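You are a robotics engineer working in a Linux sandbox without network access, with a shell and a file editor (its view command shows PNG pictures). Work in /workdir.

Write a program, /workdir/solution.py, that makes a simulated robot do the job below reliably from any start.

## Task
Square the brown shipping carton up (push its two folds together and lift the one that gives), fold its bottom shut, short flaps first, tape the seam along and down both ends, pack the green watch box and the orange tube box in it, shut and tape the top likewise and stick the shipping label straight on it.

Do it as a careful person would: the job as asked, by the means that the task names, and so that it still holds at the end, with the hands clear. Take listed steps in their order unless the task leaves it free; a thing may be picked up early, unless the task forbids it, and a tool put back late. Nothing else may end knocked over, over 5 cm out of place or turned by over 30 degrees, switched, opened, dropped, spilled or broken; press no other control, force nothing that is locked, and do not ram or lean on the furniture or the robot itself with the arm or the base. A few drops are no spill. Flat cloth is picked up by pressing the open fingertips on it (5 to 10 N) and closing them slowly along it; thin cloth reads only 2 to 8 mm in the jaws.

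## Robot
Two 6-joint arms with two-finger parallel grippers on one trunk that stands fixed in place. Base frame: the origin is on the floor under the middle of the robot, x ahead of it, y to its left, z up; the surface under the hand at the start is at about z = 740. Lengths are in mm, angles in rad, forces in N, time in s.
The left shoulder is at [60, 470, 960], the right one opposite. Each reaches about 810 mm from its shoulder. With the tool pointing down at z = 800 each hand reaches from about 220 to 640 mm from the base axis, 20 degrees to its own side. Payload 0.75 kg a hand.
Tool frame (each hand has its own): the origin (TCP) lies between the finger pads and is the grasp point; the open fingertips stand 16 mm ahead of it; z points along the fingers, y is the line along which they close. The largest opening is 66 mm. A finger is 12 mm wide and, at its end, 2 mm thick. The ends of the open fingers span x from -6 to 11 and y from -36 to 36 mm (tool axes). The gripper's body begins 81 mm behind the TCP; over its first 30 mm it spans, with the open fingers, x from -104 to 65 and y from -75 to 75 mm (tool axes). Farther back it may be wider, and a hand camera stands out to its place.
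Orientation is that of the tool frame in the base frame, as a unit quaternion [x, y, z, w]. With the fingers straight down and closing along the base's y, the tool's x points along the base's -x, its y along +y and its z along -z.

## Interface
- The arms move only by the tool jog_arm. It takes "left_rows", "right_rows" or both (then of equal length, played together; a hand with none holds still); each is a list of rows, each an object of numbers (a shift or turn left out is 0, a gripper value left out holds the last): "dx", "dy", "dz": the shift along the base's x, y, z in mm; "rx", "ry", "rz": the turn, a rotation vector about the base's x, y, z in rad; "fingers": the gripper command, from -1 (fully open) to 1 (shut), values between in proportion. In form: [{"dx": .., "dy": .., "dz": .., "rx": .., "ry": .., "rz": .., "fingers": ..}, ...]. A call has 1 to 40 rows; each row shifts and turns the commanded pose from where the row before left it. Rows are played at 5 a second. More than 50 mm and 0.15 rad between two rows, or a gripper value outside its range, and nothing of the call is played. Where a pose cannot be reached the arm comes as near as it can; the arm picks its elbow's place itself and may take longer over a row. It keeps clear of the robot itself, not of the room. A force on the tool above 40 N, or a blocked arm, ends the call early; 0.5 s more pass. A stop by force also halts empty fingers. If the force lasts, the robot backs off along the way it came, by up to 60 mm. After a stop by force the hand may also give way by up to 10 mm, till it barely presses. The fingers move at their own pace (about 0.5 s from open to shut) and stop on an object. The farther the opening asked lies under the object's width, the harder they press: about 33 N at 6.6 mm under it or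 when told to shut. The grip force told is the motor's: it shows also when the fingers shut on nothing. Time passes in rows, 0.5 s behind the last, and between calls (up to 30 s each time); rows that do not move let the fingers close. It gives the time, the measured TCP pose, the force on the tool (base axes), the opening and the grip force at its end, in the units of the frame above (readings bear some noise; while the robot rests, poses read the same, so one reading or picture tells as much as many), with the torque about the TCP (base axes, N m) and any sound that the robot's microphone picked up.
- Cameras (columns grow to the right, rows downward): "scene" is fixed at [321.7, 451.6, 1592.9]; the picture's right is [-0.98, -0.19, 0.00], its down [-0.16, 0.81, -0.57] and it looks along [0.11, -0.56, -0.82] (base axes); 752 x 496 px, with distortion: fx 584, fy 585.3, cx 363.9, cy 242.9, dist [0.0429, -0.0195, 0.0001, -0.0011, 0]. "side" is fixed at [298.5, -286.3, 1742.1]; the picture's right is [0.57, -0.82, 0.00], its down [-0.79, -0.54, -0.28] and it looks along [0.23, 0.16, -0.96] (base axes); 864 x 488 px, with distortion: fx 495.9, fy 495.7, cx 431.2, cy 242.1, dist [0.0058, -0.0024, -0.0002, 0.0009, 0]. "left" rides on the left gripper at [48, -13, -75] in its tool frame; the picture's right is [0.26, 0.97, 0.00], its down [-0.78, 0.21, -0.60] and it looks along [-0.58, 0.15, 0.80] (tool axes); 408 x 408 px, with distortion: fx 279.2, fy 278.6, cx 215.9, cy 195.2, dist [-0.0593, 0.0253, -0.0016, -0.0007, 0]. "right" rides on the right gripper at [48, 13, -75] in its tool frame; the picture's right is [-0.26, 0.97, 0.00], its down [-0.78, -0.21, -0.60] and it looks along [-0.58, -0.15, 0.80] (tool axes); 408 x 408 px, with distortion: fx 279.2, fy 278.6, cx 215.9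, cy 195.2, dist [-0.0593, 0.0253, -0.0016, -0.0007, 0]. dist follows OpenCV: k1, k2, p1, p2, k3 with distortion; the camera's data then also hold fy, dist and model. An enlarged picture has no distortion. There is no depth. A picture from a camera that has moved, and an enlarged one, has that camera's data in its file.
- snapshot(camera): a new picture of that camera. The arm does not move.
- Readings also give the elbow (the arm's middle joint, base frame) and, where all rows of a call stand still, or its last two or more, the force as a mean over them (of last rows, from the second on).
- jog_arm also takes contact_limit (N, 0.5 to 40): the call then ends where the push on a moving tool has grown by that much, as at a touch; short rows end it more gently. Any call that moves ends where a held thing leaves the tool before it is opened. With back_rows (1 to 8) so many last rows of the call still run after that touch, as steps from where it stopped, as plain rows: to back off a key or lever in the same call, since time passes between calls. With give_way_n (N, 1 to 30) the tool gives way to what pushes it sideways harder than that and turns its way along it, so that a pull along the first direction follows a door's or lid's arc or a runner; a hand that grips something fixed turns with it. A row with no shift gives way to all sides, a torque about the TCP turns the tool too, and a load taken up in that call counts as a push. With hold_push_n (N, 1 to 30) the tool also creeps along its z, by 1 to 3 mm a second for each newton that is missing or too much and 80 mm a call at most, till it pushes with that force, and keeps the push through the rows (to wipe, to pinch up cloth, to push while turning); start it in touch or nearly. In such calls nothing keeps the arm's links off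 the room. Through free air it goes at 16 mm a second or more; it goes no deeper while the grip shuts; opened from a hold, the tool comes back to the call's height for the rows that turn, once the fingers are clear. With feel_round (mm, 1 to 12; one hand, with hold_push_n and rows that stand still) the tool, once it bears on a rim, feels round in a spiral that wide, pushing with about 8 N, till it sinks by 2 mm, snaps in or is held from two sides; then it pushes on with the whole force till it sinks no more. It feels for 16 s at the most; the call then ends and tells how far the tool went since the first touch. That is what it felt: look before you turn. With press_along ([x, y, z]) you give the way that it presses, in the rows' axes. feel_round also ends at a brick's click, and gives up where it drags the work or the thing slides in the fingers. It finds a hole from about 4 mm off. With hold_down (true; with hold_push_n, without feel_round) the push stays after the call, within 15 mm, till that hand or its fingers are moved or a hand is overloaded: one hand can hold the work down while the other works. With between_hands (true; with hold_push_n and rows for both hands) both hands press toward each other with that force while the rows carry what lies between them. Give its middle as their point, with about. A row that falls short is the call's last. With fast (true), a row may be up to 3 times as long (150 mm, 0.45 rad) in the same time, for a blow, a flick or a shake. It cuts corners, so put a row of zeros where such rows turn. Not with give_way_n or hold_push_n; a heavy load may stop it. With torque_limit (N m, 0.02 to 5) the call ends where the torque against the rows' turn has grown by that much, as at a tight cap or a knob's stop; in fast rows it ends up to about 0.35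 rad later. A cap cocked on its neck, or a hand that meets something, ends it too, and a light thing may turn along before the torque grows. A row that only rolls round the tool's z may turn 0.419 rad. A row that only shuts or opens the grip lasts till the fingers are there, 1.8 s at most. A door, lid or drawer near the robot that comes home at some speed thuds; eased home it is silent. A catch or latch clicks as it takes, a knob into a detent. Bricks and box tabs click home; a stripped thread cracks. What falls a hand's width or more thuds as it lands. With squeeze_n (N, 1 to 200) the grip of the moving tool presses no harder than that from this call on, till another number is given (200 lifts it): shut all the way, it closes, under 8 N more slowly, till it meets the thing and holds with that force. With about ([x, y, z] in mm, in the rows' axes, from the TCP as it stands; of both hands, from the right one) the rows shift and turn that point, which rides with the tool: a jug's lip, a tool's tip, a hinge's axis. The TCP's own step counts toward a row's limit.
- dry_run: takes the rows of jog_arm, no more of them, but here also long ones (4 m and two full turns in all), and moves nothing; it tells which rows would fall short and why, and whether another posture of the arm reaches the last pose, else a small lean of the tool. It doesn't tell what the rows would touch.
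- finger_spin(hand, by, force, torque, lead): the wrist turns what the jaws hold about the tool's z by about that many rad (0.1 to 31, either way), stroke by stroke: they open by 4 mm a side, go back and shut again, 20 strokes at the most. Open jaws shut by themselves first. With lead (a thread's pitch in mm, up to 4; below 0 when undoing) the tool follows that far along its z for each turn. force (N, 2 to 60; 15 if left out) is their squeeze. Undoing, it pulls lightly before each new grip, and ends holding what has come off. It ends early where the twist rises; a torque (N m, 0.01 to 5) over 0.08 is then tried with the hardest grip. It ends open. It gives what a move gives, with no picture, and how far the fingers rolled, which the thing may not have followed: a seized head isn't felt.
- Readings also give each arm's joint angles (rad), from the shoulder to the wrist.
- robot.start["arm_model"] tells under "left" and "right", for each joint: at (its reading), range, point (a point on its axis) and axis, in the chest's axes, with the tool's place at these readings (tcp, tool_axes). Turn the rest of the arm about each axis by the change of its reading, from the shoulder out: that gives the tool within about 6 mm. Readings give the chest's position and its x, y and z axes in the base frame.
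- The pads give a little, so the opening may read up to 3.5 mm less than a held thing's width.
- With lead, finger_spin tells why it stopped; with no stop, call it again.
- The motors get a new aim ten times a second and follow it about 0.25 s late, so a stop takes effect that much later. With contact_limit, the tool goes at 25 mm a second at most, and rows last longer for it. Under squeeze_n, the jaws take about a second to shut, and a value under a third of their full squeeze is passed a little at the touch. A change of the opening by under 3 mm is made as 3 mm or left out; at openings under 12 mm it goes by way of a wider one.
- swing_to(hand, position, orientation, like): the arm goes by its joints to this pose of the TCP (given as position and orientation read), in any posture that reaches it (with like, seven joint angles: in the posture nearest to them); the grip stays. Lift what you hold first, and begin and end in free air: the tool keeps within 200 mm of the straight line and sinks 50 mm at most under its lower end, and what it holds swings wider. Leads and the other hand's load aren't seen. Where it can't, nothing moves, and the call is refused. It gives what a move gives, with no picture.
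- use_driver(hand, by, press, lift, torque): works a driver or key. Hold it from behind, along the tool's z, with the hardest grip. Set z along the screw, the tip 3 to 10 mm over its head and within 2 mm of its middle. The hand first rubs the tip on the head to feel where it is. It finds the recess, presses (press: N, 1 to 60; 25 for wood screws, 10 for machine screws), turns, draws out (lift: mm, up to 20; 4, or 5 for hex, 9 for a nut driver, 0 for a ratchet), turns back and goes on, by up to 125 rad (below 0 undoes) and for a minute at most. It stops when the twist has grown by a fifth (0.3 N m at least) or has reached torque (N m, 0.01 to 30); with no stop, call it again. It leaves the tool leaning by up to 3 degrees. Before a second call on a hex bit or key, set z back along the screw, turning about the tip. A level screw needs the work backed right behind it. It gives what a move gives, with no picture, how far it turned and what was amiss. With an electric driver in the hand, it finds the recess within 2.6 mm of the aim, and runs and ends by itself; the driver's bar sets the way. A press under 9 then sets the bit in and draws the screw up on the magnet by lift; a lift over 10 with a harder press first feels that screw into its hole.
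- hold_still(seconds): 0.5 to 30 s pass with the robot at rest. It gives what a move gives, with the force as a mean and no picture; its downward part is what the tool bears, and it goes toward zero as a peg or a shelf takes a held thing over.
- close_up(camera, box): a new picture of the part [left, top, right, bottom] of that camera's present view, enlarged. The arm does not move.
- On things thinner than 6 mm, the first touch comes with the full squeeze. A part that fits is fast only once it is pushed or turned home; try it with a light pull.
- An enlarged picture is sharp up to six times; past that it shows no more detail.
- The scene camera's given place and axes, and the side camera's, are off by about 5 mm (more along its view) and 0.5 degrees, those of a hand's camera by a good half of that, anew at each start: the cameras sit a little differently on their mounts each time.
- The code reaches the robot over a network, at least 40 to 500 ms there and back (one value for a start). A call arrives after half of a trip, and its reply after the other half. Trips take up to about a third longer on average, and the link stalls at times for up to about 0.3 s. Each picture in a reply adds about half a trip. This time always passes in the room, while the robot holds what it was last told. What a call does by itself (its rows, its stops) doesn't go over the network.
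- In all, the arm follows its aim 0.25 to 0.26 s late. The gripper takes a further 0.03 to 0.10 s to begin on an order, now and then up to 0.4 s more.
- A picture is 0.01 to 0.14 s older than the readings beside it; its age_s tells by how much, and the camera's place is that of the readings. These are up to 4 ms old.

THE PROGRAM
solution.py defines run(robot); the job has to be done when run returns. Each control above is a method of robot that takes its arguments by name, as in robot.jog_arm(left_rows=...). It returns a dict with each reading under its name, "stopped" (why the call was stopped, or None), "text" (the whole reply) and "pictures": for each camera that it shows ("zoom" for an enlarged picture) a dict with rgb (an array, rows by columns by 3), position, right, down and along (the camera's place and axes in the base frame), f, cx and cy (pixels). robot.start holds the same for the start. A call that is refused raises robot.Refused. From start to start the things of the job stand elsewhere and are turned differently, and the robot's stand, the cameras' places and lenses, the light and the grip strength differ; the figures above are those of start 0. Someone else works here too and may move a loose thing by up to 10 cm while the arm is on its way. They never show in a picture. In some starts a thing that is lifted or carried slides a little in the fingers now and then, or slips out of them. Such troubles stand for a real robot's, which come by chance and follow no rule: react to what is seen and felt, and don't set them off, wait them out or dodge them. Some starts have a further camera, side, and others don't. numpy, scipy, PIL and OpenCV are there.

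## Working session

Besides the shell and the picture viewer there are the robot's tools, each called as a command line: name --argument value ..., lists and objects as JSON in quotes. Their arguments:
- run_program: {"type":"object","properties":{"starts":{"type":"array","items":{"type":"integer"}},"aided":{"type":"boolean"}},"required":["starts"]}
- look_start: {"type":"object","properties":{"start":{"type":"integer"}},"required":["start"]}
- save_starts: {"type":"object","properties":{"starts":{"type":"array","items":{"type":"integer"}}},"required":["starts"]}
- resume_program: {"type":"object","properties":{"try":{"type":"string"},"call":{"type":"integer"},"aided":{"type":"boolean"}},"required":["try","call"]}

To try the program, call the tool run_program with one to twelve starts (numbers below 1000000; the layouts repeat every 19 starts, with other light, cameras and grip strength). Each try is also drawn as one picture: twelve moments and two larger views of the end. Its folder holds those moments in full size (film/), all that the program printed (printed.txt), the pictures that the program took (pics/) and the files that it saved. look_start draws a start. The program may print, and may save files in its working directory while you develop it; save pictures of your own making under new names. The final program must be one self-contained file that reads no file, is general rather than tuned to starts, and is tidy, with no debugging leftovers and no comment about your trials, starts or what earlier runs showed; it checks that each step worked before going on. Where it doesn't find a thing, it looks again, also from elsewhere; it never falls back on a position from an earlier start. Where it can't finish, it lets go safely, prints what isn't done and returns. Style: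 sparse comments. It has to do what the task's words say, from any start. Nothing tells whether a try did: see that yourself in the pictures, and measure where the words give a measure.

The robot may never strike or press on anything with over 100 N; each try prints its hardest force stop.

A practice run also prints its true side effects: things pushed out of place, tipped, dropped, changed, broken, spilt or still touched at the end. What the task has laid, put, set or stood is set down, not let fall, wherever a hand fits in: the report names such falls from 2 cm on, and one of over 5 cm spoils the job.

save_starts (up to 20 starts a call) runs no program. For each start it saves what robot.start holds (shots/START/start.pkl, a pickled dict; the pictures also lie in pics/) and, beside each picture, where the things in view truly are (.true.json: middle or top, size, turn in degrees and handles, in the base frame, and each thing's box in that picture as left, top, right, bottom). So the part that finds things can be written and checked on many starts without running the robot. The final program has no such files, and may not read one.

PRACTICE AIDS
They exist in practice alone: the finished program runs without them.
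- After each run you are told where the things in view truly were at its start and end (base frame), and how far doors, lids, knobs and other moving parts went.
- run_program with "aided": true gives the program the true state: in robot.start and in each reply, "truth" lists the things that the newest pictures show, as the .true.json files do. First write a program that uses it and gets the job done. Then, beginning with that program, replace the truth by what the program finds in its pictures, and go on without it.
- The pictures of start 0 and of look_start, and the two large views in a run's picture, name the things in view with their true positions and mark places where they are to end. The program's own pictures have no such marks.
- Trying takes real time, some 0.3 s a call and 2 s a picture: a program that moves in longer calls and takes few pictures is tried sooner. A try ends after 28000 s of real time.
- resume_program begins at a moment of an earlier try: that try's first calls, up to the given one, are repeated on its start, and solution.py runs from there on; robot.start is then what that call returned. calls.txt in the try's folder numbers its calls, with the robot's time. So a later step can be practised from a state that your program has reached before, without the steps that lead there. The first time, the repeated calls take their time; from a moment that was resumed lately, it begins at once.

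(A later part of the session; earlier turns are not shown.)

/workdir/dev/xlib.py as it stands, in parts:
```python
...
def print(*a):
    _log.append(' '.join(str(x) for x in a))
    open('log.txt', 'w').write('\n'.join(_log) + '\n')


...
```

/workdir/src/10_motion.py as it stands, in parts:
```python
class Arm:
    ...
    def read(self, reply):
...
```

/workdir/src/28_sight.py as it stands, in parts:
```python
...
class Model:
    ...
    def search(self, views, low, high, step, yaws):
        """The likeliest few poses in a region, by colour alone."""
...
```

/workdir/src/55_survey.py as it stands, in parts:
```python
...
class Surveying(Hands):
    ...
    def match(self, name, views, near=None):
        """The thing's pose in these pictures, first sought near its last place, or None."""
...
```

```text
truly, at the start (base frame, mm): brown shipping carton middle [448.0, -199.0, 742.0], turned -41.0 degrees; green watch box middle [367.0, 175.0, 770.0], turned -79.0 degrees; brown shipping carton inside top [417.0, -235.0, 818.0], turned -41.0 degrees; orange tube box middle [455.0, 186.0, 768.0], turned 100.0 degrees; shipping label middle [617.0, 81.0, 815.0], turned -115.0 degrees; order board middle [437.0, 116.0, 744.0], turned -95.0 degrees; brown shipping carton left bottom flap middle [368.0, -246.0, 748.0], turned to 0.0 degrees (shut 90.0, open 0.0); brown shipping carton left wall middle [425.0, -179.0, 748.0], turned to 2.0 degrees (shut 90.0, open 0.0); brown shipping carton front bottom flap middle [388.0, -268.0, 742.0], turned to 0.0 degrees (shut 90.0, open 0.0); brown shipping carton left top flap middle [482.0, -113.0, 748.0], turned to 0.0 degrees (shut 90.0, open 0.0); brown shipping carton front top flap middle [507.0, -130.0, 742.0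], turned to 0.0 degrees (shut 90.0, open 0.0); brown shipping carton back bottom flap middle [501.0, -366.0, 751.0], turned to 0.0 degrees (shut 90.0, open 0.0); brown shipping carton back wall middle [561.0, -297.0, 751.0], turned to 178.0 degrees (shut 90.0, open 0.0); label feeder middle [641.0, 70.0, 777.0], turned -115.0 degrees; brown shipping carton back top flap middle [621.0, -228.0, 751.0], turned to 0.0 degrees (shut 90.0, open 0.0)
truly, at the end (base frame, mm): brown shipping carton middle [398.0, -24.0, 795.0], turned 0.0 degrees; green watch box middle [396.0, -108.0, 768.0], turned -74.0 degrees; brown shipping carton inside top [398.0, -101.0, 748.0], turned 0.0 degrees; orange tube box middle [397.0, -113.0, 808.0], turned 90.0 degrees; shipping label middle [397.0, -61.0, 850.0], turned -89.0 degrees; brown shipping carton left top flap middle [330.0, -100.0, 844.0], turned to 89.9 degrees (shut 90.0, open 0.0); brown shipping carton front top flap middle [398.0, -63.0, 848.0], turned to 89.9 degrees (shut 90.0, open 0.0); brown shipping carton back top flap middle [400.0, -140.0, 848.0], turned to 90.2 degrees (shut 90.0, open 0.0); brown shipping carton right top flap middle [468.0, -102.0, 843.0], turned to 91.7 degrees (shut 90.0, open 0.0); brown shipping carton left wall middle [292.0, -101.0, 795.0], turned to 89.1 degrees (shut 90.0, open 0.0); brown shipping carton back wall middle [400.0, -178.0, 795.0], turned to 90.9 degrees (shut 90.0, open 0.0); brown shipping carton right wall middle [506.0, -102.0, 795.0], turned to 89.1 degrees (shut 90.0, open 0.0); brown shipping carton left bottom flap middle [330.0, -100.0, 745.0], turned to 89.7 degrees (shut 90.0, open 0.0); brown shipping carton front bottom flap middle [398.0, -63.0, 742.0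], turned to 90.0 degrees (shut 90.0, open 0.0); brown shipping carton back bottom flap middle [400.0, -140.0, 742.0], turned to 90.0 degrees (shut 90.0, open 0.0); order board middle [437.0, 116.0, 744.0], turned -95.0 degrees
truly, parts that move: brown shipping carton left bottom flap turns from 90 (shut) to 0 (open) degrees: 0 at the start, 0 to 166.9 on the way, 89.7 at the end; brown shipping carton left wall turns from 90 (shut) to 0 (open) degrees: 2 at the start, 2 to 135 on the way, 89.1 at the end; brown shipping carton front bottom flap turns from 90 (shut) to 0 (open) degrees: 0 at the start, -4.3 to 90.3 on the way, 90 at the end; brown shipping carton left top flap turns from 90 (shut) to 0 (open) degrees: 0 at the start, -0.7 to 166.9 on the way, 89.9 at the end; brown shipping carton front top flap turns from 90 (shut) to 0 (open) degrees: 0 at the start, -66 to 89.9 on the way, 89.9 at the end; brown shipping carton back bottom flap turns from 90 (shut) to 0 (open) degrees: 0 at the start, -83.9 to 90.3 on the way, 90 at the end; brown shipping carton back wall turns from 90 (shut) to 0 (open) degrees: 178 at the start, 45 to 178 on the way, 90.9 at the end; brown shipping carton back top flap turns from 90 (shut) to 0 (open) degrees: 0 at the start, -72.3 to 90.4 on the way, 90.2 at the end

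start 16: the program ran to its end; ended at 1234 s after 770 calls; force stops 0; side effects: none; picture: runs/057_start16/film.png
truly, at the start (base frame, mm): brown shipping carton middle [376.0, -72.0, 742.0], turned -76.0 degrees; green watch box middle [322.0, 195.0, 770.0], turned 47.0 degrees; brown shipping carton inside top [330.0, -84.0, 818.0], turned -76.0 degrees; orange tube box middle [447.0, 209.0, 768.0], turned 47.0 degrees; shipping label middle [577.0, 234.0, 815.0], turned -104.0 degrees; brown shipping carton left bottom flap middle [284.0, -65.0, 748.0], turned to 0.0 degrees (shut 90.0, open 0.0); brown shipping carton front bottom flap middle [288.0, -95.0, 742.0], turned to 0.0 degrees (shut 90.0, open 0.0); brown shipping carton left wall middle [369.0, -43.0, 748.0], turned to 2.0 degrees (shut 90.0, open 0.0); brown shipping carton back bottom flap middle [325.0, -240.0, 751.0], turned to 0.0 degrees (shut 90.0, open 0.0); brown shipping carton back wall middle [414.0, -218.0, 751.0], turned to 178.0 degrees (shut 90.0, open 0.0); brown shipping carton left top flap middle [453.0, -21.0, 748.0], turned to 0.0 degrees (shut 90.0, open 0.0); brown shipping carton right bottom flap middle [336.0, -269.0, 744.0], turned to -0.0 degrees (shut 90.0, open 0.0); brown shipping carton front top flap middle [465.0, -50.0, 742.0], turned to 0.0 degrees (shut 90.0, open 0.0); order board middle [361.0, 232.0, 744.0], turned -90.0 degrees; brown shipping carton back top flap middle [502.0, -195.0, 751.0], turned to 0.0 degrees (shut 90.0, open 0.0); red tape gun middle [440.0, -417.0, 769.0], turned 7.0 degrees
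truly, at the end (base frame, mm): brown shipping carton middle [365.0, -15.0, 795.0], turned 4.0 degrees; green watch box middle [377.0, -108.0, 765.0], turned -85.0 degrees; brown shipping carton inside top [371.0, -91.0, 748.0], turned 4.0 degrees; orange tube box middle [379.0, -101.0, 804.0], turned -85.0 degrees; shipping label middle [366.0, -53.0, 850.0], turned -85.0 degrees; brown shipping carton back top flap middle [377.0, -130.0, 848.0], turned to 90.2 degrees (shut 90.0, open 0.0); brown shipping carton right top flap middle [441.0, -87.0, 844.0], turned to 89.9 degrees (shut 90.0, open 0.0); brown shipping carton front top flap middle [368.0, -53.0, 848.0], turned to 90.2 degrees (shut 90.0, open 0.0); brown shipping carton left top flap middle [304.0, -96.0, 844.0], turned to 89.9 degrees (shut 90.0, open 0.0); brown shipping carton back wall middle [380.0, -168.0, 795.0], turned to 91.1 degrees (shut 90.0, open 0.0); brown shipping carton right wall middle [479.0, -83.0, 795.0], turned to 88.9 degrees (shut 90.0, open 0.0); brown shipping carton left wall middle [266.0, -100.0, 795.0], turned to 88.9 degrees (shut 90.0, open 0.0); brown shipping carton back bottom flap middle [377.0, -130.0, 742.0], turned to 90.0 degrees (shut 90.0, open 0.0); brown shipping carton front bottom flap middle [368.0, -53.0, 742.0], turned to 90.0 degrees (shut 90.0, open 0.0); brown shipping carton left bottom flap middle [304.0, -96.0, 745.0], turned to 89.7 degrees (shut 90.0, open 0.0); order board middle [361.0, 232.0, 744.0], turned -90.0 degrees
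truly, parts that move: brown shipping carton left bottom flap turns from 90 (shut) to 0 (open) degrees: 0 at the start, 0 to 166.5 on the way, 89.7 at the end; brown shipping carton front bottom flap turns from 90 (shut) to 0 (open) degrees: 0 at the start, -4.8 to 90 on the way, 90 at the end; brown shipping carton left wall turns from 90 (shut) to 0 (open) degrees: 2 at the start, 2 to 135 on the way, 88.9 at the end; brown shipping carton back bottom flap turns from 90 (shut) to 0 (open) degrees: 0 at the start, -97.6 to 90.3 on the way, 90 at the end; brown shipping carton back wall turns from 90 (shut) to 0 (open) degrees: 178 at the start, 45 to 178 on the way, 91.1 at the end; brown shipping carton left top flap turns from 90 (shut) to 0 (open) degrees: 0 at the start, 0 to 165.9 on the way, 89.9 at the end; brown shipping carton right bottom flap turns from 90 (shut) to 0 (open) degrees: -0 at the start, -0 to 164.4 on the way, 89.7 at the end; brown shipping carton front top flap turns from 90 (shut) to 0 (open) degrees: 0 at the start, -65.8 to 90.2 on the way, 90.2 at the end
```

```bash
cd /workdir; dev/lg "" "^== end|TROUBLE|GAVE|VISION|TAPE|MOVED|askew" | cut -c1-130
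```

```text
#### 057_start1
  TAPE (False, False)
  TAPE (False, False)
TROUBLE the tape gun was missed
  TAPE (False, False)
  TAPE (False, False)
TROUBLE the right hand has no room
TROUBLE the right hand has no room
GAVE UP the right hand has no room
#### 057_start2
  TAPE (False, True)
  TAPE (True, True)
TROUBLE the gun has been moved
  TAPE (True, True)
  MOVED label [18. -4.] yaw -96 tilt 55 z 892.0 t=1225
  MOVED label [-212. -213.] yaw -88 tilt 62 z 937.0 t=1232
  MOVED label [-205. -210.] yaw -88 tilt 56 z 933.0 t=1235
  MOVED label [-224. -212.] yaw -88 tilt 36 z 883.0 t=1243
  MOVED label [-228. -212.] yaw -88 tilt 18 z 868.0 t=1245
  planned ('askew', -0.5426632176965893)
== end t=1278 calls 830 cpu 79
#### 057_start3
TROUBLE the orange is not to be seen
TROUBLE the flap did not come up
  TAPE (True, True)
TROUBLE the green is not to be seen
TROUBLE the green is not to be seen
TROUBLE the green is not to be seen
GAVE UP the green is not to be seen
#### 057_start5
  TAPE (True, True)
TROUBLE the green is not to be seen
TROUBLE the green is not to be seen
TROUBLE the green is not to be seen
GAVE UP the green is not to be seen
#### 057_start6
  TAPE (False, True)
  TAPE (True, True)
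TROUBLE the carton has been moved
  TAPE (True, True)
  MOVED label [-172. -258.] yaw -96 tilt 60 z 930.0 t=1108
  MOVED label [-163. -250.] yaw -95 tilt 55 z 931.0 t=1111
  MOVED label [-167. -251.] yaw -96 tilt 56 z 896.0 t=1114
  MOVED label [-179. -251.] yaw -96 tilt 32 z 880.0 t=1117
  MOVED label [-186. -251.] yaw -96 tilt 14 z 867.0 t=1120
  planned ('askew', -0.5426632176965893)
== end t=1151 calls 767 cpu 68
#### 057_start7
TROUBLE no free way for the right hand
TROUBLE no free way for the right hand
TROUBLE no free way for the right hand
GAVE UP no free way for the right hand
#### 057_start8
TROUBLE the right hand has no room
TROUBLE the right hand has no room
  VISION FAIL
  TAPE (True, True)
TROUBLE the left hand was held up (out of reach)
  File "solution.py", line 2605, in run
    xrun(robot, Dev, 99, STATE)
    ~~~~^^^^^^^^^^^^^^^^^^^^^^^
  File "solution.py", line 2587, in xrun
    job.persist(step)
    ~~~~~~~~~~~^^^^^^
  File "solution.py", line 2284, in persist
    return step()
#### 057_start9
  TAPE (False, True)
TROUBLE the right hand has no room
TROUBLE the right hand has no room
TROUBLE the right hand has no room
GAVE UP the right hand has no room
#### 057_start10
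TROUBLE the orange is not to be seen
  VISION FAIL
TROUBLE a short flap does not lie flat
  TAPE (True, True)
TROUBLE the orange box is not in the carton
TROUBLE the carton has been moved
TROUBLE the carton has been moved
TROUBLE the carton has been moved
GAVE UP the carton has been moved
#### 057_start11
  TAPE (True, True)
TROUBLE the carton has been moved
TROUBLE the carton has been moved
TROUBLE no free way for the right hand
TROUBLE no free way for the right hand
  TAPE (True, False)
  TAPE (True, True)
  MOVED label [16. -2.] yaw -88 tilt 55 z 889.0 t=1674
  MOVED label [-119. -130.] yaw -90 tilt 60 z 932.0 t=1683
  MOVED label [-125. -129.] yaw -90 tilt 45 z 889.0 t=1696
  MOVED label [-138. -130.] yaw -90 tilt 15 z 867.0 t=1700
  planned ('askew', 0.1399482654488794)
== end t=1740 calls 923 cpu 85
#### 057_start15
TROUBLE the flap did not come up
  TAPE (True, True)
TROUBLE the left hand was held up (stopped in row 3 (left hand): the force on the tool passed its limit at 40 N (the readings are 
  TAPE (True, True)
  MOVED label [ 15. -10.] yaw -115 tilt 55 z 891.0 t=1217
  MOVED label [ -69. -183.] yaw -120 tilt 41 z 998.0 t=1223
  MOVED label [  12. -102.] yaw -97 tilt 34 z 1022.0 t=1227
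  MOVED label [-202. -147.] yaw -89 tilt 62 z 932.0 t=1228
  MOVED label [-193. -141.] yaw -89 tilt 54 z 938.0 t=1231
  MOVED label [-195. -144.] yaw -89 tilt 55 z 940.0 t=1232
  MOVED label [-211. -142.] yaw -89 tilt 34 z 881.0 t=1239
  MOVED label [-216. -144.] yaw -89 tilt 18 z 869.0 t=1242
  planned ('askew', 0.5426632176965893)
== end t=1279 calls 761 cpu 68
#### 057_start16
TROUBLE the flap did not come up
  VISION FAIL
  TAPE (True, True)
TROUBLE the gun has been moved
  TAPE (True, True)
  MOVED label [  -8. -161.] yaw -109 tilt 48 z 955.0 t=1183
  MOVED label [ 60. -77.] yaw -88 tilt 39 z 976.0 t=1186
  MOVED label [-192. -284.] yaw -85 tilt 62 z 938.0 t=1187
  MOVED label [-186. -285.] yaw -84 tilt 55 z 902.0 t=1191
  MOVED label [-195. -285.] yaw -85 tilt 49 z 892.0 t=1194
  MOVED label [-202. -284.] yaw -85 tilt 32 z 880.0 t=1197
  MOVED label [-207. -285.] yaw -85 tilt 18 z 868.0 t=1198
  MOVED label [-211. -284.] yaw -85 tilt 0 z 858.0 t=1208
  planned ('askew', 0.5426632176965893)
== end t=1233 calls 770 cpu 67
```

```bash
cd /workdir; f=runs/057_start1/log.txt; grep -E "calib|gauge" $f | cut -c1-200; awk '/^palm/{c++} c==1' $f | grep -vE "NOTE heard: rip$|fit " | cut -c1-175 | head -64
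```

```text
  calib ['s', 's', 'l', 'l', 'l', 'l', 'l', 'l', 'r', 'r', 'r', 'r', 'r', 'r'] [0.4, 0.3, 0.3, 0.3, 0.3, 0.3, 0.3, 0.3, 0.5, 0.4, 0.3, 0.3, 0.4, 0.4]
  gauge [2.14 3.14] 0.5
palm       t=371 L [ -1 -18   2] [-2  5 11] R [ 22 -21   3] [-2 -3 13] op 0.0 [ 379 -103  922] yaw 1 tilt 0 skew 2 [91 87 91 90] [ 0  2  0 -1]
seen       t=374 L [ -1 -18   2] [ 0  2 10] R [ -18 -150  159] [-3  0 -2] op 66.0 [ 379 -103  922] yaw 1 tilt 0 skew 2 [91 87 92 90] [0 1 0 0]
  match gun     [ 385 -515]    3 views 4 clear 0.54 shown 3.1 like 0.88 err [-1  3] -0
  match gun     [ 386 -514]    2 views 4 clear 0.52 shown 1.9 like 0.99 err [0 5] -2
gun        t=397 L [ -2 -18   2] [ 2  0 10] op 21.8 [ 379 -104  922] yaw 1 tilt 0 skew 2 [91 87 92 90] [0 1 0 0]
      roller [ 125 -440   50] off in gun [-2  6 -2] turn [ 0.  -0.   2.1] T [-0.1  0.3  0. ]
ready      t=409 L [ -1 -18   2] [-2  1 15] R [146   1 -61] [ 1  1 -4] op 21.8 [ 379 -104  922] yaw 1 tilt 0 skew 2 [91 87 92 90] [0 1 0 0]
      roller [152   3 -57] off in gun [-3  7 -3] turn [-0.2  1.3  2.5] T [-0.  0. -0.]
116 -52 80 t=411 L [ -1 -18   2] [-2  2 16] R [110   2 -59] [11  4 -5] op 22.1 [ 379 -104  922] yaw 1 tilt 0 skew 2 [91 87 92 90] [0 1 0 0]
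      roller [121   4 -56] off in gun [-2 12 -2] turn [-0.3  1.4  3.9] T [-0.  -0.6  0. ]
116 -36 80 t=412 L [ -1 -17   2] [-2  2 16] R [109   2 -40] [ 6  1 -7] op 22.1 [ 379 -104  922] yaw 1 tilt 0 skew 2 [91 87 92 90] [0 1 0 0]
      roller [122   4 -36] off in gun [-2 14 -1] turn [-0.2  1.2  4.5] T [ 0.1 -0.7 -0.1]
116 -20 80 t=414 L [ -1 -17   2] [-2  2 16] R [108   0 -22] [ 5  1 -8] op 22.1 [ 379 -104  922] yaw 1 tilt 0 skew 2 [91 87 92 90] [0 1 0 0]
      roller [122   3 -17] off in gun [-2 14 -3] turn [-0.3  1.5  4.8] T [ 0.1 -0.6 -0.1]
116 -5 80  t=415 L [ -1 -17   2] [-1  1 15] R [105   2   0] [ 2 -1 -4] op 22.1 [ 379 -104  922] yaw 1 tilt 0 skew 2 [91 87 92 90] [0 1 0 0]
      roller [119   2   4] off in gun [-2 15  0] turn [-0.1  0.6  4.7] T [ 0.1 -0.4 -0.1]
116 6 80   t=416 L [ -1 -17   2] [-1  1 15] R [100   2  10] [ 3  0 -4] op 22.1 [ 379 -104  922] yaw 1 tilt 0 skew 2 [91 87 92 90] [0 1 0 0]
      roller [114   4  13] off in gun [-2 14 -2] turn [-0.2  1.2  4.7] T [ 0.  -0.2  0. ]
113 17 79  t=417 L [ -1 -17   2] [-3  1 15] R [90  6 14] [ 7  3 -2] op 21.8 [ 379 -104  922] yaw 1 tilt 0 skew 2 [91 87 92 90] [0 1 0 0]
      roller [98 12 17] off in gun [-2  9 -5] turn [-0.4  2.3  3.1] T [0.  0.2 0.1]
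88 17 76   t=419 L [ -1 -17   2] [-2  1 16] R [72 -5 15] [ 5  4 -3] op 21.8 [ 379 -104  922] yaw 1 tilt 0 skew 2 [91 87 92 90] [0 1 0 0]
      roller [80 -1 19] off in gun [-2  8 -4] turn [-0.4  2.   2.9] T [-0.   0.2  0.1]
  NOTE heard: snap, rip
70 11 61   t=422 L [ -1 -17   2] [-2  1 16] R [59 -6  9] [5 2 2] op 21.8 [ 379 -104  922] yaw 1 tilt 0 skew 2 [91 90 92 90] [0 1 0 0]
      roller [65  0 14] off in gun [-2  7 -5] turn [-0.5  2.6  2.7] T [-0.  -0.1  0.1]
aside      t=426 L [11 49  2] [ 0  0 14] R [59 -5  9] [3 1 1] op 21.8 [ 379 -105  922] yaw 1 tilt 0 skew 2 [91 90 92 90] [0 0 0 0]
      roller [64  0 14] off in gun [-2  7 -5] turn [-0.5  2.6  2.6] T [-0.  -0.2  0.1]
  NOTE heard: rip, rip
40 11 55   t=428 L [11 49  2] [ 0 -1 15] R [30 -1  8] [4 2 0] op 21.8 [ 379 -105  922] yaw 1 tilt 0 skew 2 [91 90 92 90] [0 0 0 0]
      roller [35  3 14] off in gun [-2  7 -4] turn [-0.4  2.4  2.7] T [ 0.  -0.1  0.1]
10 11 49   t=431 L [11 49  2] [ 0  1 14] R [-1  1  7] [2 2 2] op 21.8 [ 379 -105  922] yaw 1 tilt 0 skew 2 [91 90 92 90] [0 0 0 0]
      roller [ 4  2 13] off in gun [-2  7 -1] turn [-0.3  1.7  2.9] T [-0.1 -0.2  0. ]
after      t=432 L [11 49  2] [ 0  0 15] R [-3  5  4] [2 4 0] op 22.1 [ 379 -105  922] yaw 1 tilt 0 skew 2 [91 90 91 90] [0 0 0 0]
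      roller [ 2  4 14] off in gun [-3 11  1] turn [-0.2  1.   4.1] T [ 0.  -0.5  0.2]
-17 11 28  t=434 L [11 49  2] [ 0  0 15] R [-26   0   4] [1 3 0] op 21.8 [ 379 -105  922] yaw 1 tilt 0 skew 2 [91 90 91 90] [0 0 0 0]
      roller [-23  -1  13] off in gun [-2 10  1] turn [-0.2  1.1  3.7] T [-0.  -0.4  0.1]
-45 11 28  t=436 L [11 49  2] [ 0  0 15] R [-54   0   4] [1 3 0] op 21.8 [ 379 -104  922] yaw 1 tilt 0 skew 2 [91 90 91 90] [0 0 0 0]
      roller [-50  -2  14] off in gun [-2 11  1] turn [-0.2  1.   4.2] T [-0.  -0.4  0.2]
-72 11 28  t=437 L [11 49  2] [ 0 -1 16] R [-83   1   4] [0 0 0] op 22.1 [ 379 -104  922] yaw 1 tilt 0 skew 2 [91 90 91 90] [0 0 0 0]
      roller [-80   0  13] off in gun [-3  9  1] turn [-0.2  1.1  3.8] T [-0.1 -0.3  0.2]
-100 11 28 t=439 L [11 49  2] [ 1 -2 15] R [-108   -1    3] [ 2 -2  1] op 22.1 [ 379 -104  922] yaw 1 tilt 0 skew 2 [91 90 91 90] [0 0 0 0]
      roller [-105   -2   13] off in gun [-3 10  1] turn [-0.2  1.1  4. ] T [ 0.  -0.5  0.2]
-116 11 28 t=440 L [11 49  2] [ 0  0 15] R [-124   -3   -5] [ 1 -3 -4] op 21.8 [ 379 -104  922] yaw 1 tilt 0 skew 2 [91 90 91 90] [0 0 0 0]
      roller [-124   -8    0] off in gun [-3  4  5] turn [-0.   0.2  2.2] T [0.  0.4 0.1]
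-120 0 28  t=441 L [11 49  2] [-1  0 16] R [-119   -1   -4] [ 0  0 -2] op 21.8 [ 379 -104  922] yaw 1 tilt 0 skew 2 [91 90 91 90] [0 0 0 0]
      roller [-120   -5    1] off in gun [-3  4  3] turn [-0.1  0.5  2. ] T [-0.1  0.5  0. ]
-116 -15 28 t=442 L [11 49  2] [ 0  0 15] R [-118    1  -17] [-6 -1 -1] op 21.8 [ 379 -104  922] yaw 1 tilt 0 skew 2 [91 90 91 90] [0 1 0 0]
      roller [-120   -6  -14] off in gun [-3  1  7] turn [ 0.1 -0.3  1.5] T [-0.   1.  -0.1]
-116 -35 28 t=444 L [11 49  2] [ 0 -1 14] R [-118    2  -37] [-6  0 -2] op 21.8 [ 380 -104  922] yaw 2 tilt 0 skew 2 [91 90 91 90] [0 1 0 0]
      roller [-120   -6  -34] off in gun [-4  2  8] turn [ 0.1 -0.6  1.4] T [-0.  1.  0.]
-116 -52 28 t=445 L [11 49  2] [ 1  0 15] R [-118    2  -54] [-7  0 -1] op 21.8 [ 380 -104  922] yaw 2 tilt 0 skew 2 [91 90 91 90] [0 1 0 0]
      roller [-121   -6  -51] off in gun [-4  1  8] turn [ 0.2 -1.   1.2] T [-0.   1.1  0. ]
near leg   t=445 L [11 49  2] [ 1  0 15] R [-118    2  -54] [-7  0 -1] op 21.8 [ 380 -104  922] yaw 2 tilt 0 skew 2 [91 90 91 90] [0 1 0 0]
      roller [-121   -6  -51] off in gun [-4  1  8] turn [ 0.2 -1.   1.2] T [-0.   1.1  0. ]
  NOTE heard: snap
taped      t=448 L [11 49  2] [ 0  0 15] R [-150    3   46] [ 0  2 -6] op 21.8 [ 380 -104  922] yaw 2 tilt 0 skew 2 [91 90 90 90] [0 1 0 0]
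      roller [-153   -6   49] off in gun [-4  1  9] turn [ 0.2 -1.   1.3] T [0.1 0.3 0.1]
gun down   t=458 L [11 49  2] [ 1  0 15] op 21.8 [ 380 -104  922] yaw 2 tilt 0 skew 2 [91 90 90 90] [0 1 0 0]
seen       t=478 R [-108 -129   45] [ 0  1 -2] op 66.0 [ 380 -102  922] yaw 2 tilt 0 skew 2 [91 90 90 90] [0 2 0 0]
  TAPE (False, False)
  choose left push room 20.0 (0, -1) [0.89 0.55 1.4  1.04 0.62 0.26]
  choose right push room 20.0 (0, 1) [ 0.51  0.24  1.84  0.96  0.9  -0.09]
  fit? views 2 clear 0.31 shown 1.4 err [0 0 0] -0 skew 0 [1 0 6 0]
fold 90 90 t=494 L [-5 21  9] [ 0 -1  2] R [ 21 -20   5] [0 1 3] op 0.0 [ 380 -102  922] yaw 2 tilt 0 skew 2 [91 90 90 90] [0 2 0 0]
```

```bash
cd /workdir; for f in runs/057_start*/log.txt; do echo "$f"; python3 - $f <<'P'
import sys,re
L=open(sys.argv[1]).read().split('\n'); out=[]; snd=''
on=False
for i,l in enumerate(L):
    if l.startswith('ready'): on=True; out=[]; snd=''
    if not on: continue
    if 'NOTE heard' in l: snd+=''.join(w[0].upper() if w=='snap' else w[0] for w in re.findall('rip|snap',l))
    m=re.match(r'(-?\d+) (-?\d+) (\d+) +t=',l) 
    if m or l.startswith(('after','taped')):
        r=re.search(r'roller \[ *(-?\d+) +(-?\d+) +(-?\d+)\]',L[i+1])
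        out.append((snd+' ' if snd else '')+('%s,%s'%(r[1],r[3]) if r and (len(out)<10 or 'S' in snd or len(out)>40) else '.')); snd=''
    if 'TAPE' in l or 'TROUBLE' in l: print('  ',l.strip()[:22],'|'.join(out)); on=False
P
done
```

```text
runs/057_start1/log.txt
   TAPE (False, False) 121,-56|r 122,-36|122,-17|119,4|114,13|98,17|80,19|Sr 65,14|rr 35,14|r 4,13|r .|r .|r .|r .|r .|.|.|r .|r .|r .|S -153,49
   TAPE (False, False) 122,-57|122,-39|122,-20|122,-2|116,8|96,17|82,17|rr 69,14|r 38,14|rr 3,14|r .|r .|.|.|Sr -103,13|.|.|.|.|.|.
   TAPE (False, False) 121,-55|r 122,-38|r 123,-18|122,0|114,9|96,16|81,18|Srr 68,13|r 43,13|r 19,13|r .|.|r .|r .|r .|.|.|r .|r .|r .|S -158,46
   TAPE (False, False) 123,-57|r 122,-38|122,-20|121,-5|111,12|99,18|81,18|Srr 68,14|r 39,13|r 9,14|r .|.|r .|r .|r .|.|.|r .|r .|r .|S -154,46
runs/057_start10/log.txt
   TAPE (True, True) 121,-59|r 122,-46|r 123,-24|121,-11|121,0|r 116,9|89,16|r 78,15|rr 55,14|r 26,13|r .|.|r .|r .|r .|.|.|.|r .|.|.
runs/057_start11/log.txt
   TAPE (True, True) 120,-56|r 121,-35|122,-19|r 120,4|115,6|93,17|80,19|rr 69,17|r 43,14|rr 14,13|r .|r .|r .|r .|r .|.|.|.|.|.|.
   TAPE (True, False) rSr 120,-50|r 120,-38|122,-20|r 121,-4|112,9|93,18|81,17|r 71,13|r 46,14|r 19,13|r .|r .|r .|r .|r .|.|.|.|.|.|.
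   TAPE (True, True) rSr 122,-53|122,-39|r 121,-21|r 120,-8|112,9|100,14|83,16|r 77,13|r 50,14|r 21,14|r .|r .|.|rr .|r .|.|.|.|.|.|.
runs/057_start15/log.txt
   TAPE (True, True) 122,-56|122,-38|121,-14|121,-4|113,7|r 114,8|87,16|r 76,14|r 45,14|r 14,14|r .|r .|r .|.|r .|.|r .|.|r .|r .|S -151,47
   TAPE (True, True) 122,-53|121,-35|r 121,-17|120,-3|111,14|93,21|79,20|r 67,14|r 41,14|r 6,14|r .|r .|r .|r .|.|.|.|r .|r .|Sr -120,-57|S -156,42
runs/057_start16/log.txt
   TAPE (True, True) 121,-60|r 123,-41|r 121,-23|r 122,-4|r 115,7|100,15|80,16|r 74,14|rr 42,14|r 9,13|r .|r .|r .|r .|r .|.|.|r .|r .|.|S -147,47
   TAPE (True, True) r 120,-58|Sr 121,-37|120,-19|r 121,-5|113,10|98,18|82,19|r 73,14|r 39,13|r 7,14|r .|r .|r .|.|.|.|r .|.|r .|rSr -120,-54|S -150,45
runs/057_start2/log.txt
   TAPE (False, True) 123,-59|r 122,-37|r 122,-15|118,3|113,8|112,13|79,17|rr 67,14|r 34,13|r 3,14|r .|r .|.|r .|r .|.|.|.|.|.|.
   TAPE (True, True) 122,-53|122,-33|123,-13|120,0|111,11|102,14|79,14|rr 65,13|r 35,14|r 4,14|r .|r .|r .|r .|.|.|.|r .|r .|.|S -153,43
   TAPE (True, True) r 120,-57|Sr 121,-39|r 121,-21|r 122,-4|112,10|92,19|77,18|rr 67,14|r 33,14|r 2,14|r .|r .|r .|.|.|.|.|r .|.|rSr -120,-55|S -146,40
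runs/057_start3/log.txt
   TAPE (True, True) 121,-57|r 122,-39|r 124,-18|rr 117,6|115,13|108,15|81,17|rr 71,17|r 37,13|r 5,13|r .|r .|.|r .|r .|.|.|.|r .|.|.
runs/057_start5/log.txt
   TAPE (True, True) 121,-56|r 122,-37|r 122,-16|121,2|r 115,10|104,17|80,17|rr 67,17|rr 34,14|r 2,14|.|r .|r .|r .|r .|.|.|r .|r .|.|S -152,43
runs/057_start6/log.txt
   TAPE (False, True) 121,-59|r 122,-42|r 122,-12|119,3|115,7|113,10|83,17|r 71,14|r 42,13|r 14,13|r .|r .|r .|.|.|r .|.|.|.|.|.
   TAPE (True, True) r 122,-51|r 120,-35|r 122,-14|120,3|110,10|101,15|82,17|r 71,13|rr 40,14|r 8,13|r .|r .|r .|.|r .|.|.|r .|r .|r .|S -151,50
   TAPE (True, True) r 120,-61|Sr 122,-40|r 121,-21|r 121,-6|r 113,10|100,18|84,17|r 74,16|r 41,14|r 8,13|r .|r .|.|r .|r .|.|.|r .|r .|Sr -121,-57|S -148,41
runs/057_start7/log.txt
runs/057_start8/log.txt
   TAPE (True, True) 121,-60|r 122,-43|r 119,-25|120,-9|r 117,4|101,17|86,16|r 77,14|rr 51,13|r 21,13|.|r .|r .|r .|r .|.|.|.|r .|.|.
runs/057_start9/log.txt
   TAPE (False, True) 110,-168|110,-168|110,-168|110,-168|110,-168|111,-168|112,-169|116,-172|111,-174|115,-176|.|.|.|.|.|.|.|.|.|.|.
```

```bash
cd /workdir; for f in runs/057_start*/log.txt; do python3 - $f <<'P'
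import sys,re
L=open(sys.argv[1]).read().split('\n'); out=[]
for i,l in enumerate(L):
    if l.startswith('ready'): out=[re.findall(r'\[([\d\- ]+)\]',l)[-2]]
    m=re.match(r'(116 -20|116 6|113 17|88 \d+|70 11) (\d+) +t=',l) 
    if m:
        r=re.search(r'roller \[ *(-?\d+) +(-?\d+) +(-?\d+)\]',L[i+1]); t=re.search(r'R \[ *(-?\d+) +(-?\d+) +(-?\d+)\]',l)
        if r and t: out.append('%s,%s(%s,%s,%s)'%(t[1],t[3],r[1],r[2],r[3]))
        if m[1]=='70 11': print(sys.argv[1][14:-8],' '.join(out))
P
done; grep -B28 -m1 "^ready" runs/057_start9/log.txt | cut -c1-190 | tail -12; grep -A8 -m1 "^ready" runs/057_start9/log.txt | cut -c1-190
```

```text
1 91 87 92 90 108,-22(122,3,-17) 100,10(114,4,13) 90,14(98,12,17) 72,15(80,-1,19) 59,9(65,0,14)
1 91 90 90 90 106,-20(122,-1,-20) 100,7(116,-1,8) 87,17(96,6,17) 73,17(82,-4,17) 63,12(69,-6,14)
1 91 90 90 90 108,-21(123,0,-18) 99,7(114,6,9) 88,14(96,9,16) 73,16(81,0,18) 61,10(68,-3,13)
1 91 90 90 90 107,-22(122,1,-20) 96,11(111,2,12) 92,17(99,3,18) 73,16(81,-4,18) 61,10(68,-3,14)
10 92 88 90 90 106,-20(123,-3,-24) 105,6(121,-5,0) 100,14(116,-6,9) 74,21(89,-1,16) 64,16(78,-3,15)
11 93 88 95 91 111,-22(122,-6,-19) 105,4(115,-5,6) 86,15(93,3,17) 74,17(80,-4,19) 65,14(69,-8,17)
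11 93 86 92 90 110,-21(122,-5,-20) 100,8(112,1,9) 86,18(93,7,18) 72,17(81,-3,17) 62,11(71,-5,13)
11 93 90 91 90 109,-21(121,5,-21) 101,9(112,9,9) 87,16(100,10,14) 72,17(83,3,16) 66,12(77,-1,13)
15 90 88 90 90 108,-14(121,5,-14) 102,8(113,5,7) 102,8(114,4,8) 76,16(87,-1,16) 65,12(76,-6,14)
15 92 87 91 90 113,-21(121,12,-17) 103,10(111,17,14) 88,17(93,21,21) 74,16(79,8,20) 63,9(67,8,14)
16 90 89 90 90 110,-21(121,3,-23) 104,9(115,5,7) 94,17(100,10,15) 75,16(80,1,16) 68,14(74,-3,14)
16 90 86 90 90 109,-21(120,6,-19) 100,10(113,11,10) 91,18(98,12,18) 74,17(82,4,19) 64,12(73,1,14)
2 92 87 92 90 110,-16(122,3,-15) 103,7(113,5,8) 101,12(112,6,13) 74,16(79,8,17) 61,12(67,1,14)
2 91 90 92 90 115,-16(123,17,-13) 104,8(111,21,11) 100,12(102,18,14) 77,12(79,17,14) 65,11(65,10,13)
2 91 86 91 90 112,-22(121,9,-21) 103,9(112,17,10) 89,18(92,22,19) 73,17(77,6,18) 65,12(67,4,14)
3 92 88 94 90 110,-21(124,2,-18) 101,11(115,2,13) 98,13(108,3,15) 74,14(81,2,17) 65,12(71,-2,17)
5 92 88 92 90 115,-18(122,6,-16) 107,9(115,12,10) 100,15(104,11,17) 76,15(80,9,17) 65,14(67,4,17)
6 95 88 95 91 110,-14(122,-4,-12) 103,7(115,-4,7) 102,9(113,-5,10) 77,16(83,-1,17) 67,12(71,-6,14)
6 95 90 95 91 111,-17(122,0,-14) 100,8(110,2,10) 96,14(101,5,15) 77,15(82,1,17) 65,10(71,-5,13)
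6 90 87 90 90 107,-21(121,-8,-21) 99,10(113,-2,10) 88,19(100,3,18) 74,18(84,-6,17) 66,15(74,-4,16)
8 91 88 92 90 109,-21(119,-1,-25) 105,8(117,0,4) 92,20(101,9,17) 76,20(86,2,16) 67,14(77,-4,14)
9 93 88 90 90 92,-20(110,23,-168) 93,7(110,23,-168) 93,17(111,23,-168) 78,20(112,23,-169) 58,7(116,22,-172)
fold 78 78 t=436 L [-3 29 20] [-2  3  6] R [ 21 -21  12] [ 0 -2  5] op 0.0 [ 384 -110  922] yaw 4 tilt 0 skew 1 [93 70 89 81] [0 1 0 0]
fold 90 90 t=438 L [-3 26  8] [0 2 6] R [ 22 -19   3] [ 0 -3 10] op 0.0 [ 384 -109  922] yaw 4 tilt 0 skew 1 [93 84 90 90] [ 0  2  0 -1]
folded     t=439 L [-3 25  6] [0 0 5] R [ 22 -19   3] [ 0 -2 12] op 0.0 [ 384 -109  922] yaw 4 tilt 0 skew 1 [93 86 90 90] [ 0  2  0 -1]
palm       t=442 L [ -4 -15   2] [-1  4 12] R [ 22 -18   2] [-2 -4 12] op 0.0 [ 384 -110  922] yaw 4 tilt 0 skew 1 [93 88 95 90] [0 1 0 0]
  fit  views 3 clear 0.42 shown 2.5 err [ 0 -2  0] 1 skew 0 [-1  2 -7  0]
seen       t=446 L [ -4 -15   2] [ 0  2 11] R [-109  -75  225] [ 1  0 -2] op 66.0 [ 384 -111  922] yaw 4 tilt 0 skew 1 [93 88 95 90] [0 1 0 0]
  match gun     [ 452 -484]    4 views 4 clear 0.59 shown 2.7 like 0.96 err [4 3] 0
  match gun     [ 451 -479]   -2 views 4 clear 0.45 shown 2.0 like 0.90 err [3 8] -6
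gun        t=471 L [ -5 -15   2] [ 1  1 11] op 21.9 [ 384 -111  922] yaw 4 tilt 0 skew 1 [93 88 95 90] [0 0 0 0]
      roller [ 167 -420   37] off in gun [-5  3 -2] turn [-0.1  0.6  1. ] T [-0.2  0.4  0. ]
  NOTE stopped in row 1 (right hand): the held thing left the tool; the commanded pose is now the measured one
ready      t=480 L [ -4 -15   3] [ 0 -4 14] R [146   1 -56] [-2 -1 -1] op 0.0 [ 384 -110  922] yaw 4 tilt 0 skew 1 [93 88 90 90] [ 1  2  0 -1]
ready      t=480 L [ -4 -15   3] [ 0 -4 14] R [146   1 -56] [-2 -1 -1] op 0.0 [ 384 -110  922] yaw 4 tilt 0 skew 1 [93 88 90 90] [ 1  2  0 -1]
      roller [ 111   23 -168] off in gun [104 -55 -22] turn [ -0.    0.2 -26.5] T [ 0.  -0.1 -0.1]
116 -52 80 t=483 L [ -4 -15   3] [ 0 -4 13] R [ 92  13 -49] [6 3 1] op 0.0 [ 384 -110  922] yaw 4 tilt 0 skew 1 [93 88 90 90] [ 1  2  0 -1]
      roller [ 110   24 -168] off in gun [120   4  -8] turn [  0.1  -0.3 -22.9] T [-0.1  0.1  0.1]
116 -36 80 t=484 L [ -4 -15   2] [ 0 -4 14] R [ 91   3 -36] [ 2  1 -1] op 0.0 [ 384 -109  922] yaw 4 tilt 0 skew 1 [93 88 90 90] [ 1  2  0 -1]
      roller [ 110   23 -168] off in gun [134   4 -17] turn [  0.1  -0.4 -22.6] T [ 0.1 -0.  -0. ]
116 -20 80 t=486 L [ -4 -15   2] [-1 -3 14] R [ 92  -1 -20] [ 2  1 -2] op 0.0 [ 383 -109  922] yaw 4 tilt 0 skew 1 [93 88 90 90] [ 1  2  0 -1]
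      roller [ 110   23 -168] off in gun [149   1 -21] turn [  0.   -0.2 -22.9] T [ 0.1 -0.1 -0.1]
116 -5 80  t=487 L [ -4 -15   2] [-1 -3 15] R [92 -2 -4] [ 1  1 -3] op 0.0 [ 383 -109  922] yaw 4 tilt 0 skew 1 [93 88 90 90] [ 1  2  0 -1]
```

```bash
cd /workdir; awk '/^taped/{c++} c>=1' runs/057_start9/log.txt | cut -c1-200 | grep -v roller | head -30; grep -n "left the tool" runs/057_start*/log.txt | cut -c1-60 | awk -F: '{print $1}' | uniq -c; grep -n "" runs/057_start9/calls.txt | awk -F'[ ,]+' '$0 ~ /47[0-9]\.|480\./' | cut -c1-160 | head; ls runs/057_start9/film
```

```text
taped      t=524 L [ -3 -23   2] [ 1 -2 11] R [-151  -68   56] [ 0  0 -2] op 0.0 [387 -37 921] yaw 4 tilt 1 skew 2 [93 86 90 90] [1 9 0 0]
gun down   t=533 L [ -3 -23   2] [ 1 -2 11] op 0.0 [387 -36 921] yaw 4 tilt 1 skew 2 [93 86 90 90] [1 9 0 0]
  fit  views 3 clear 0.12 shown 2.9 err [  0 -13   0] -1 skew -1 [ 0  5 -1 37]
  fit  views 3 clear 0.46 shown 2.9 err [-1 -1  0] 0 skew -1 [ 0  1 -1  3]
seen       t=553 R [ -89 -221  -32] [3 0 0] op 66.0 [386 -36 922] yaw 4 tilt 0 skew 3 [92 51 89 53] [ 1  2  0 -1]
  TAPE (False, True)
  choose right slide room -101.1 (-30, -1) [ 1.17  1.18  0.18 -0.83  2.53  0.71]
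     pose 0 [352.46 -26.39 983.84] q [ 1.17  1.18  0.18 -0.83  2.53  0.71] room -1.12 part 0 gap 60.0 to [640.   0. 520.] trunk 0 50.0
     pose 1 [355.95 -76.01 950.29] q [ 1.13  1.22  0.18 -0.83  2.47  0.71] room -0.42 part 0 gap 60.0 to [640.   0. 520.] trunk 0 50.0
     pose 2 [ 338.02 -131.16  950.29] q [ 1.1   0.95  0.7  -0.63  2.3   0.98] room -0.12 part 0 gap 60.0 to [640.   0. 520.] trunk 0 50.0
     pose 3 [338.02 -81.42 983.84] q [ 1.14  1.17  0.18 -0.82  2.56  0.74] room -0.40 part 0 gap 60.0 to [640.   0. 520.] trunk 0 50.0
TROUBLE the right hand has no room
trouble    t=553 op 66.0 [386 -36 922] yaw 4 tilt 0 skew 3 [92 51 89 53] [ 1  2  0 -1]
  fit  views 3 clear 0.41 shown 3.0 err [-1 -1  0] -0 skew -1 [ 0  1 -1  3]
seen       t=565 R [-150  -99  233] [-2 -3 -3] op 66.0 [386 -36 922] yaw 4 tilt 0 skew 3 [92 51 89 53] [ 1  2  0 -1]
  choose right slide room -101.1 (-30, -1) [ 1.17  1.18  0.18 -0.83  2.53  0.72]
     pose 0 [352.48 -26.04 983.84] q [ 1.17  1.18  0.18 -0.83  2.53  0.72] room -1.12 part 0 gap 60.0 to [640.   0. 520.] trunk 0 50.0
     pose 1 [355.87 -75.66 950.29] q [ 1.13  1.22  0.18 -0.83  2.48  0.72] room -0.42 part 0 gap 60.0 to [640.   0. 520.] trunk 0 50.0
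     pose 2 [ 338.02 -131.16  950.29] q [ 1.1   0.95  0.7  -0.63  2.3   0.98] room -0.12 part 0 gap 60.0 to [640.   0. 520.] trunk 0 50.0
     pose 3 [338.02 -81.42 983.84] q [ 1.14  1.17  0.18 -0.82  2.56  0.74] room -0.40 part 0 gap 60.0 to [640.   0. 520.] trunk 0 50.0
TROUBLE the right hand has no room
trouble    t=565 R [-150  -99  233] [-2 -3 -3] op 66.0 [386 -36 922] yaw 4 tilt 0 skew 3 [92 51 89 53] [ 1  2  0 -1]
  fit  views 3 clear 0.41 shown 3.0 err [-1 -1  0] -0 skew -1 [ 0  1 -1  3]
seen       t=572 R [-153 -174  233] [ 1  1 -2] op 66.0 [386 -36 922] yaw 4 tilt 0 skew 3 [92 51 89 53] [ 1  2  0 -1]
  choose right slide room -101.3 (0, -1) [ 1.13  1.19  0.18 -0.86  2.5   0.67]
     pose 0 [382.41 -23.99 983.84] q [ 1.13  1.19  0.18 -0.86  2.5   0.67] room -1.34 part 0 gap 60.0 to [640.   0. 520.] trunk 0 50.0
     pose 1 [385.8  -73.62 950.29] q [ 1.09  1.23  0.18 -0.85  2.45  0.67] room -0.64 part 0 gap 60.0 to [640.   0. 520.] trunk 0 50.0
     pose 2 [ 368.02 -131.16  950.29] q [ 1.06  1.08  0.45 -0.74  2.38  0.83] room -0.20 part 0 gap 60.0 to [640.   0. 520.] trunk 0 50.0
     pose 3 [368.02 -81.42 983.84] q [ 1.1   1.17  0.18 -0.85  2.53  0.69] room -0.59 part 0 gap 60.0 to [640.   0. 520.] trunk 0 50.0
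TROUBLE the right hand has no room
      3 runs/057_start1/log.txt
      6 runs/057_start10/log.txt
      3 runs/057_start11/log.txt
      6 runs/057_start15/log.txt
      1 runs/057_start16/log.txt
      8 runs/057_start2/log.txt
      3 runs/057_start3/log.txt
      3 runs/057_start5/log.txt
      5 runs/057_start6/log.txt
      4 runs/057_start7/log.txt
      1 runs/057_start8/log.txt
      4 runs/057_start9/log.txt
264:264 471.3 s jog_arm
265:265 473.3 s jog_arm
266:266 474.8 s swing_to
267:267 478.4 s jog_arm
268:268 479.5 s jog_arm
269:269 480.5 s jog_arm
00_0s.png
01_19s.png
02_46s.png
03_83s.png
04_106s.png
05_141s.png
06_178s.png
07_228s.png
08_292s.png
09_388s.png
10_483s.png
11_580s.png
```

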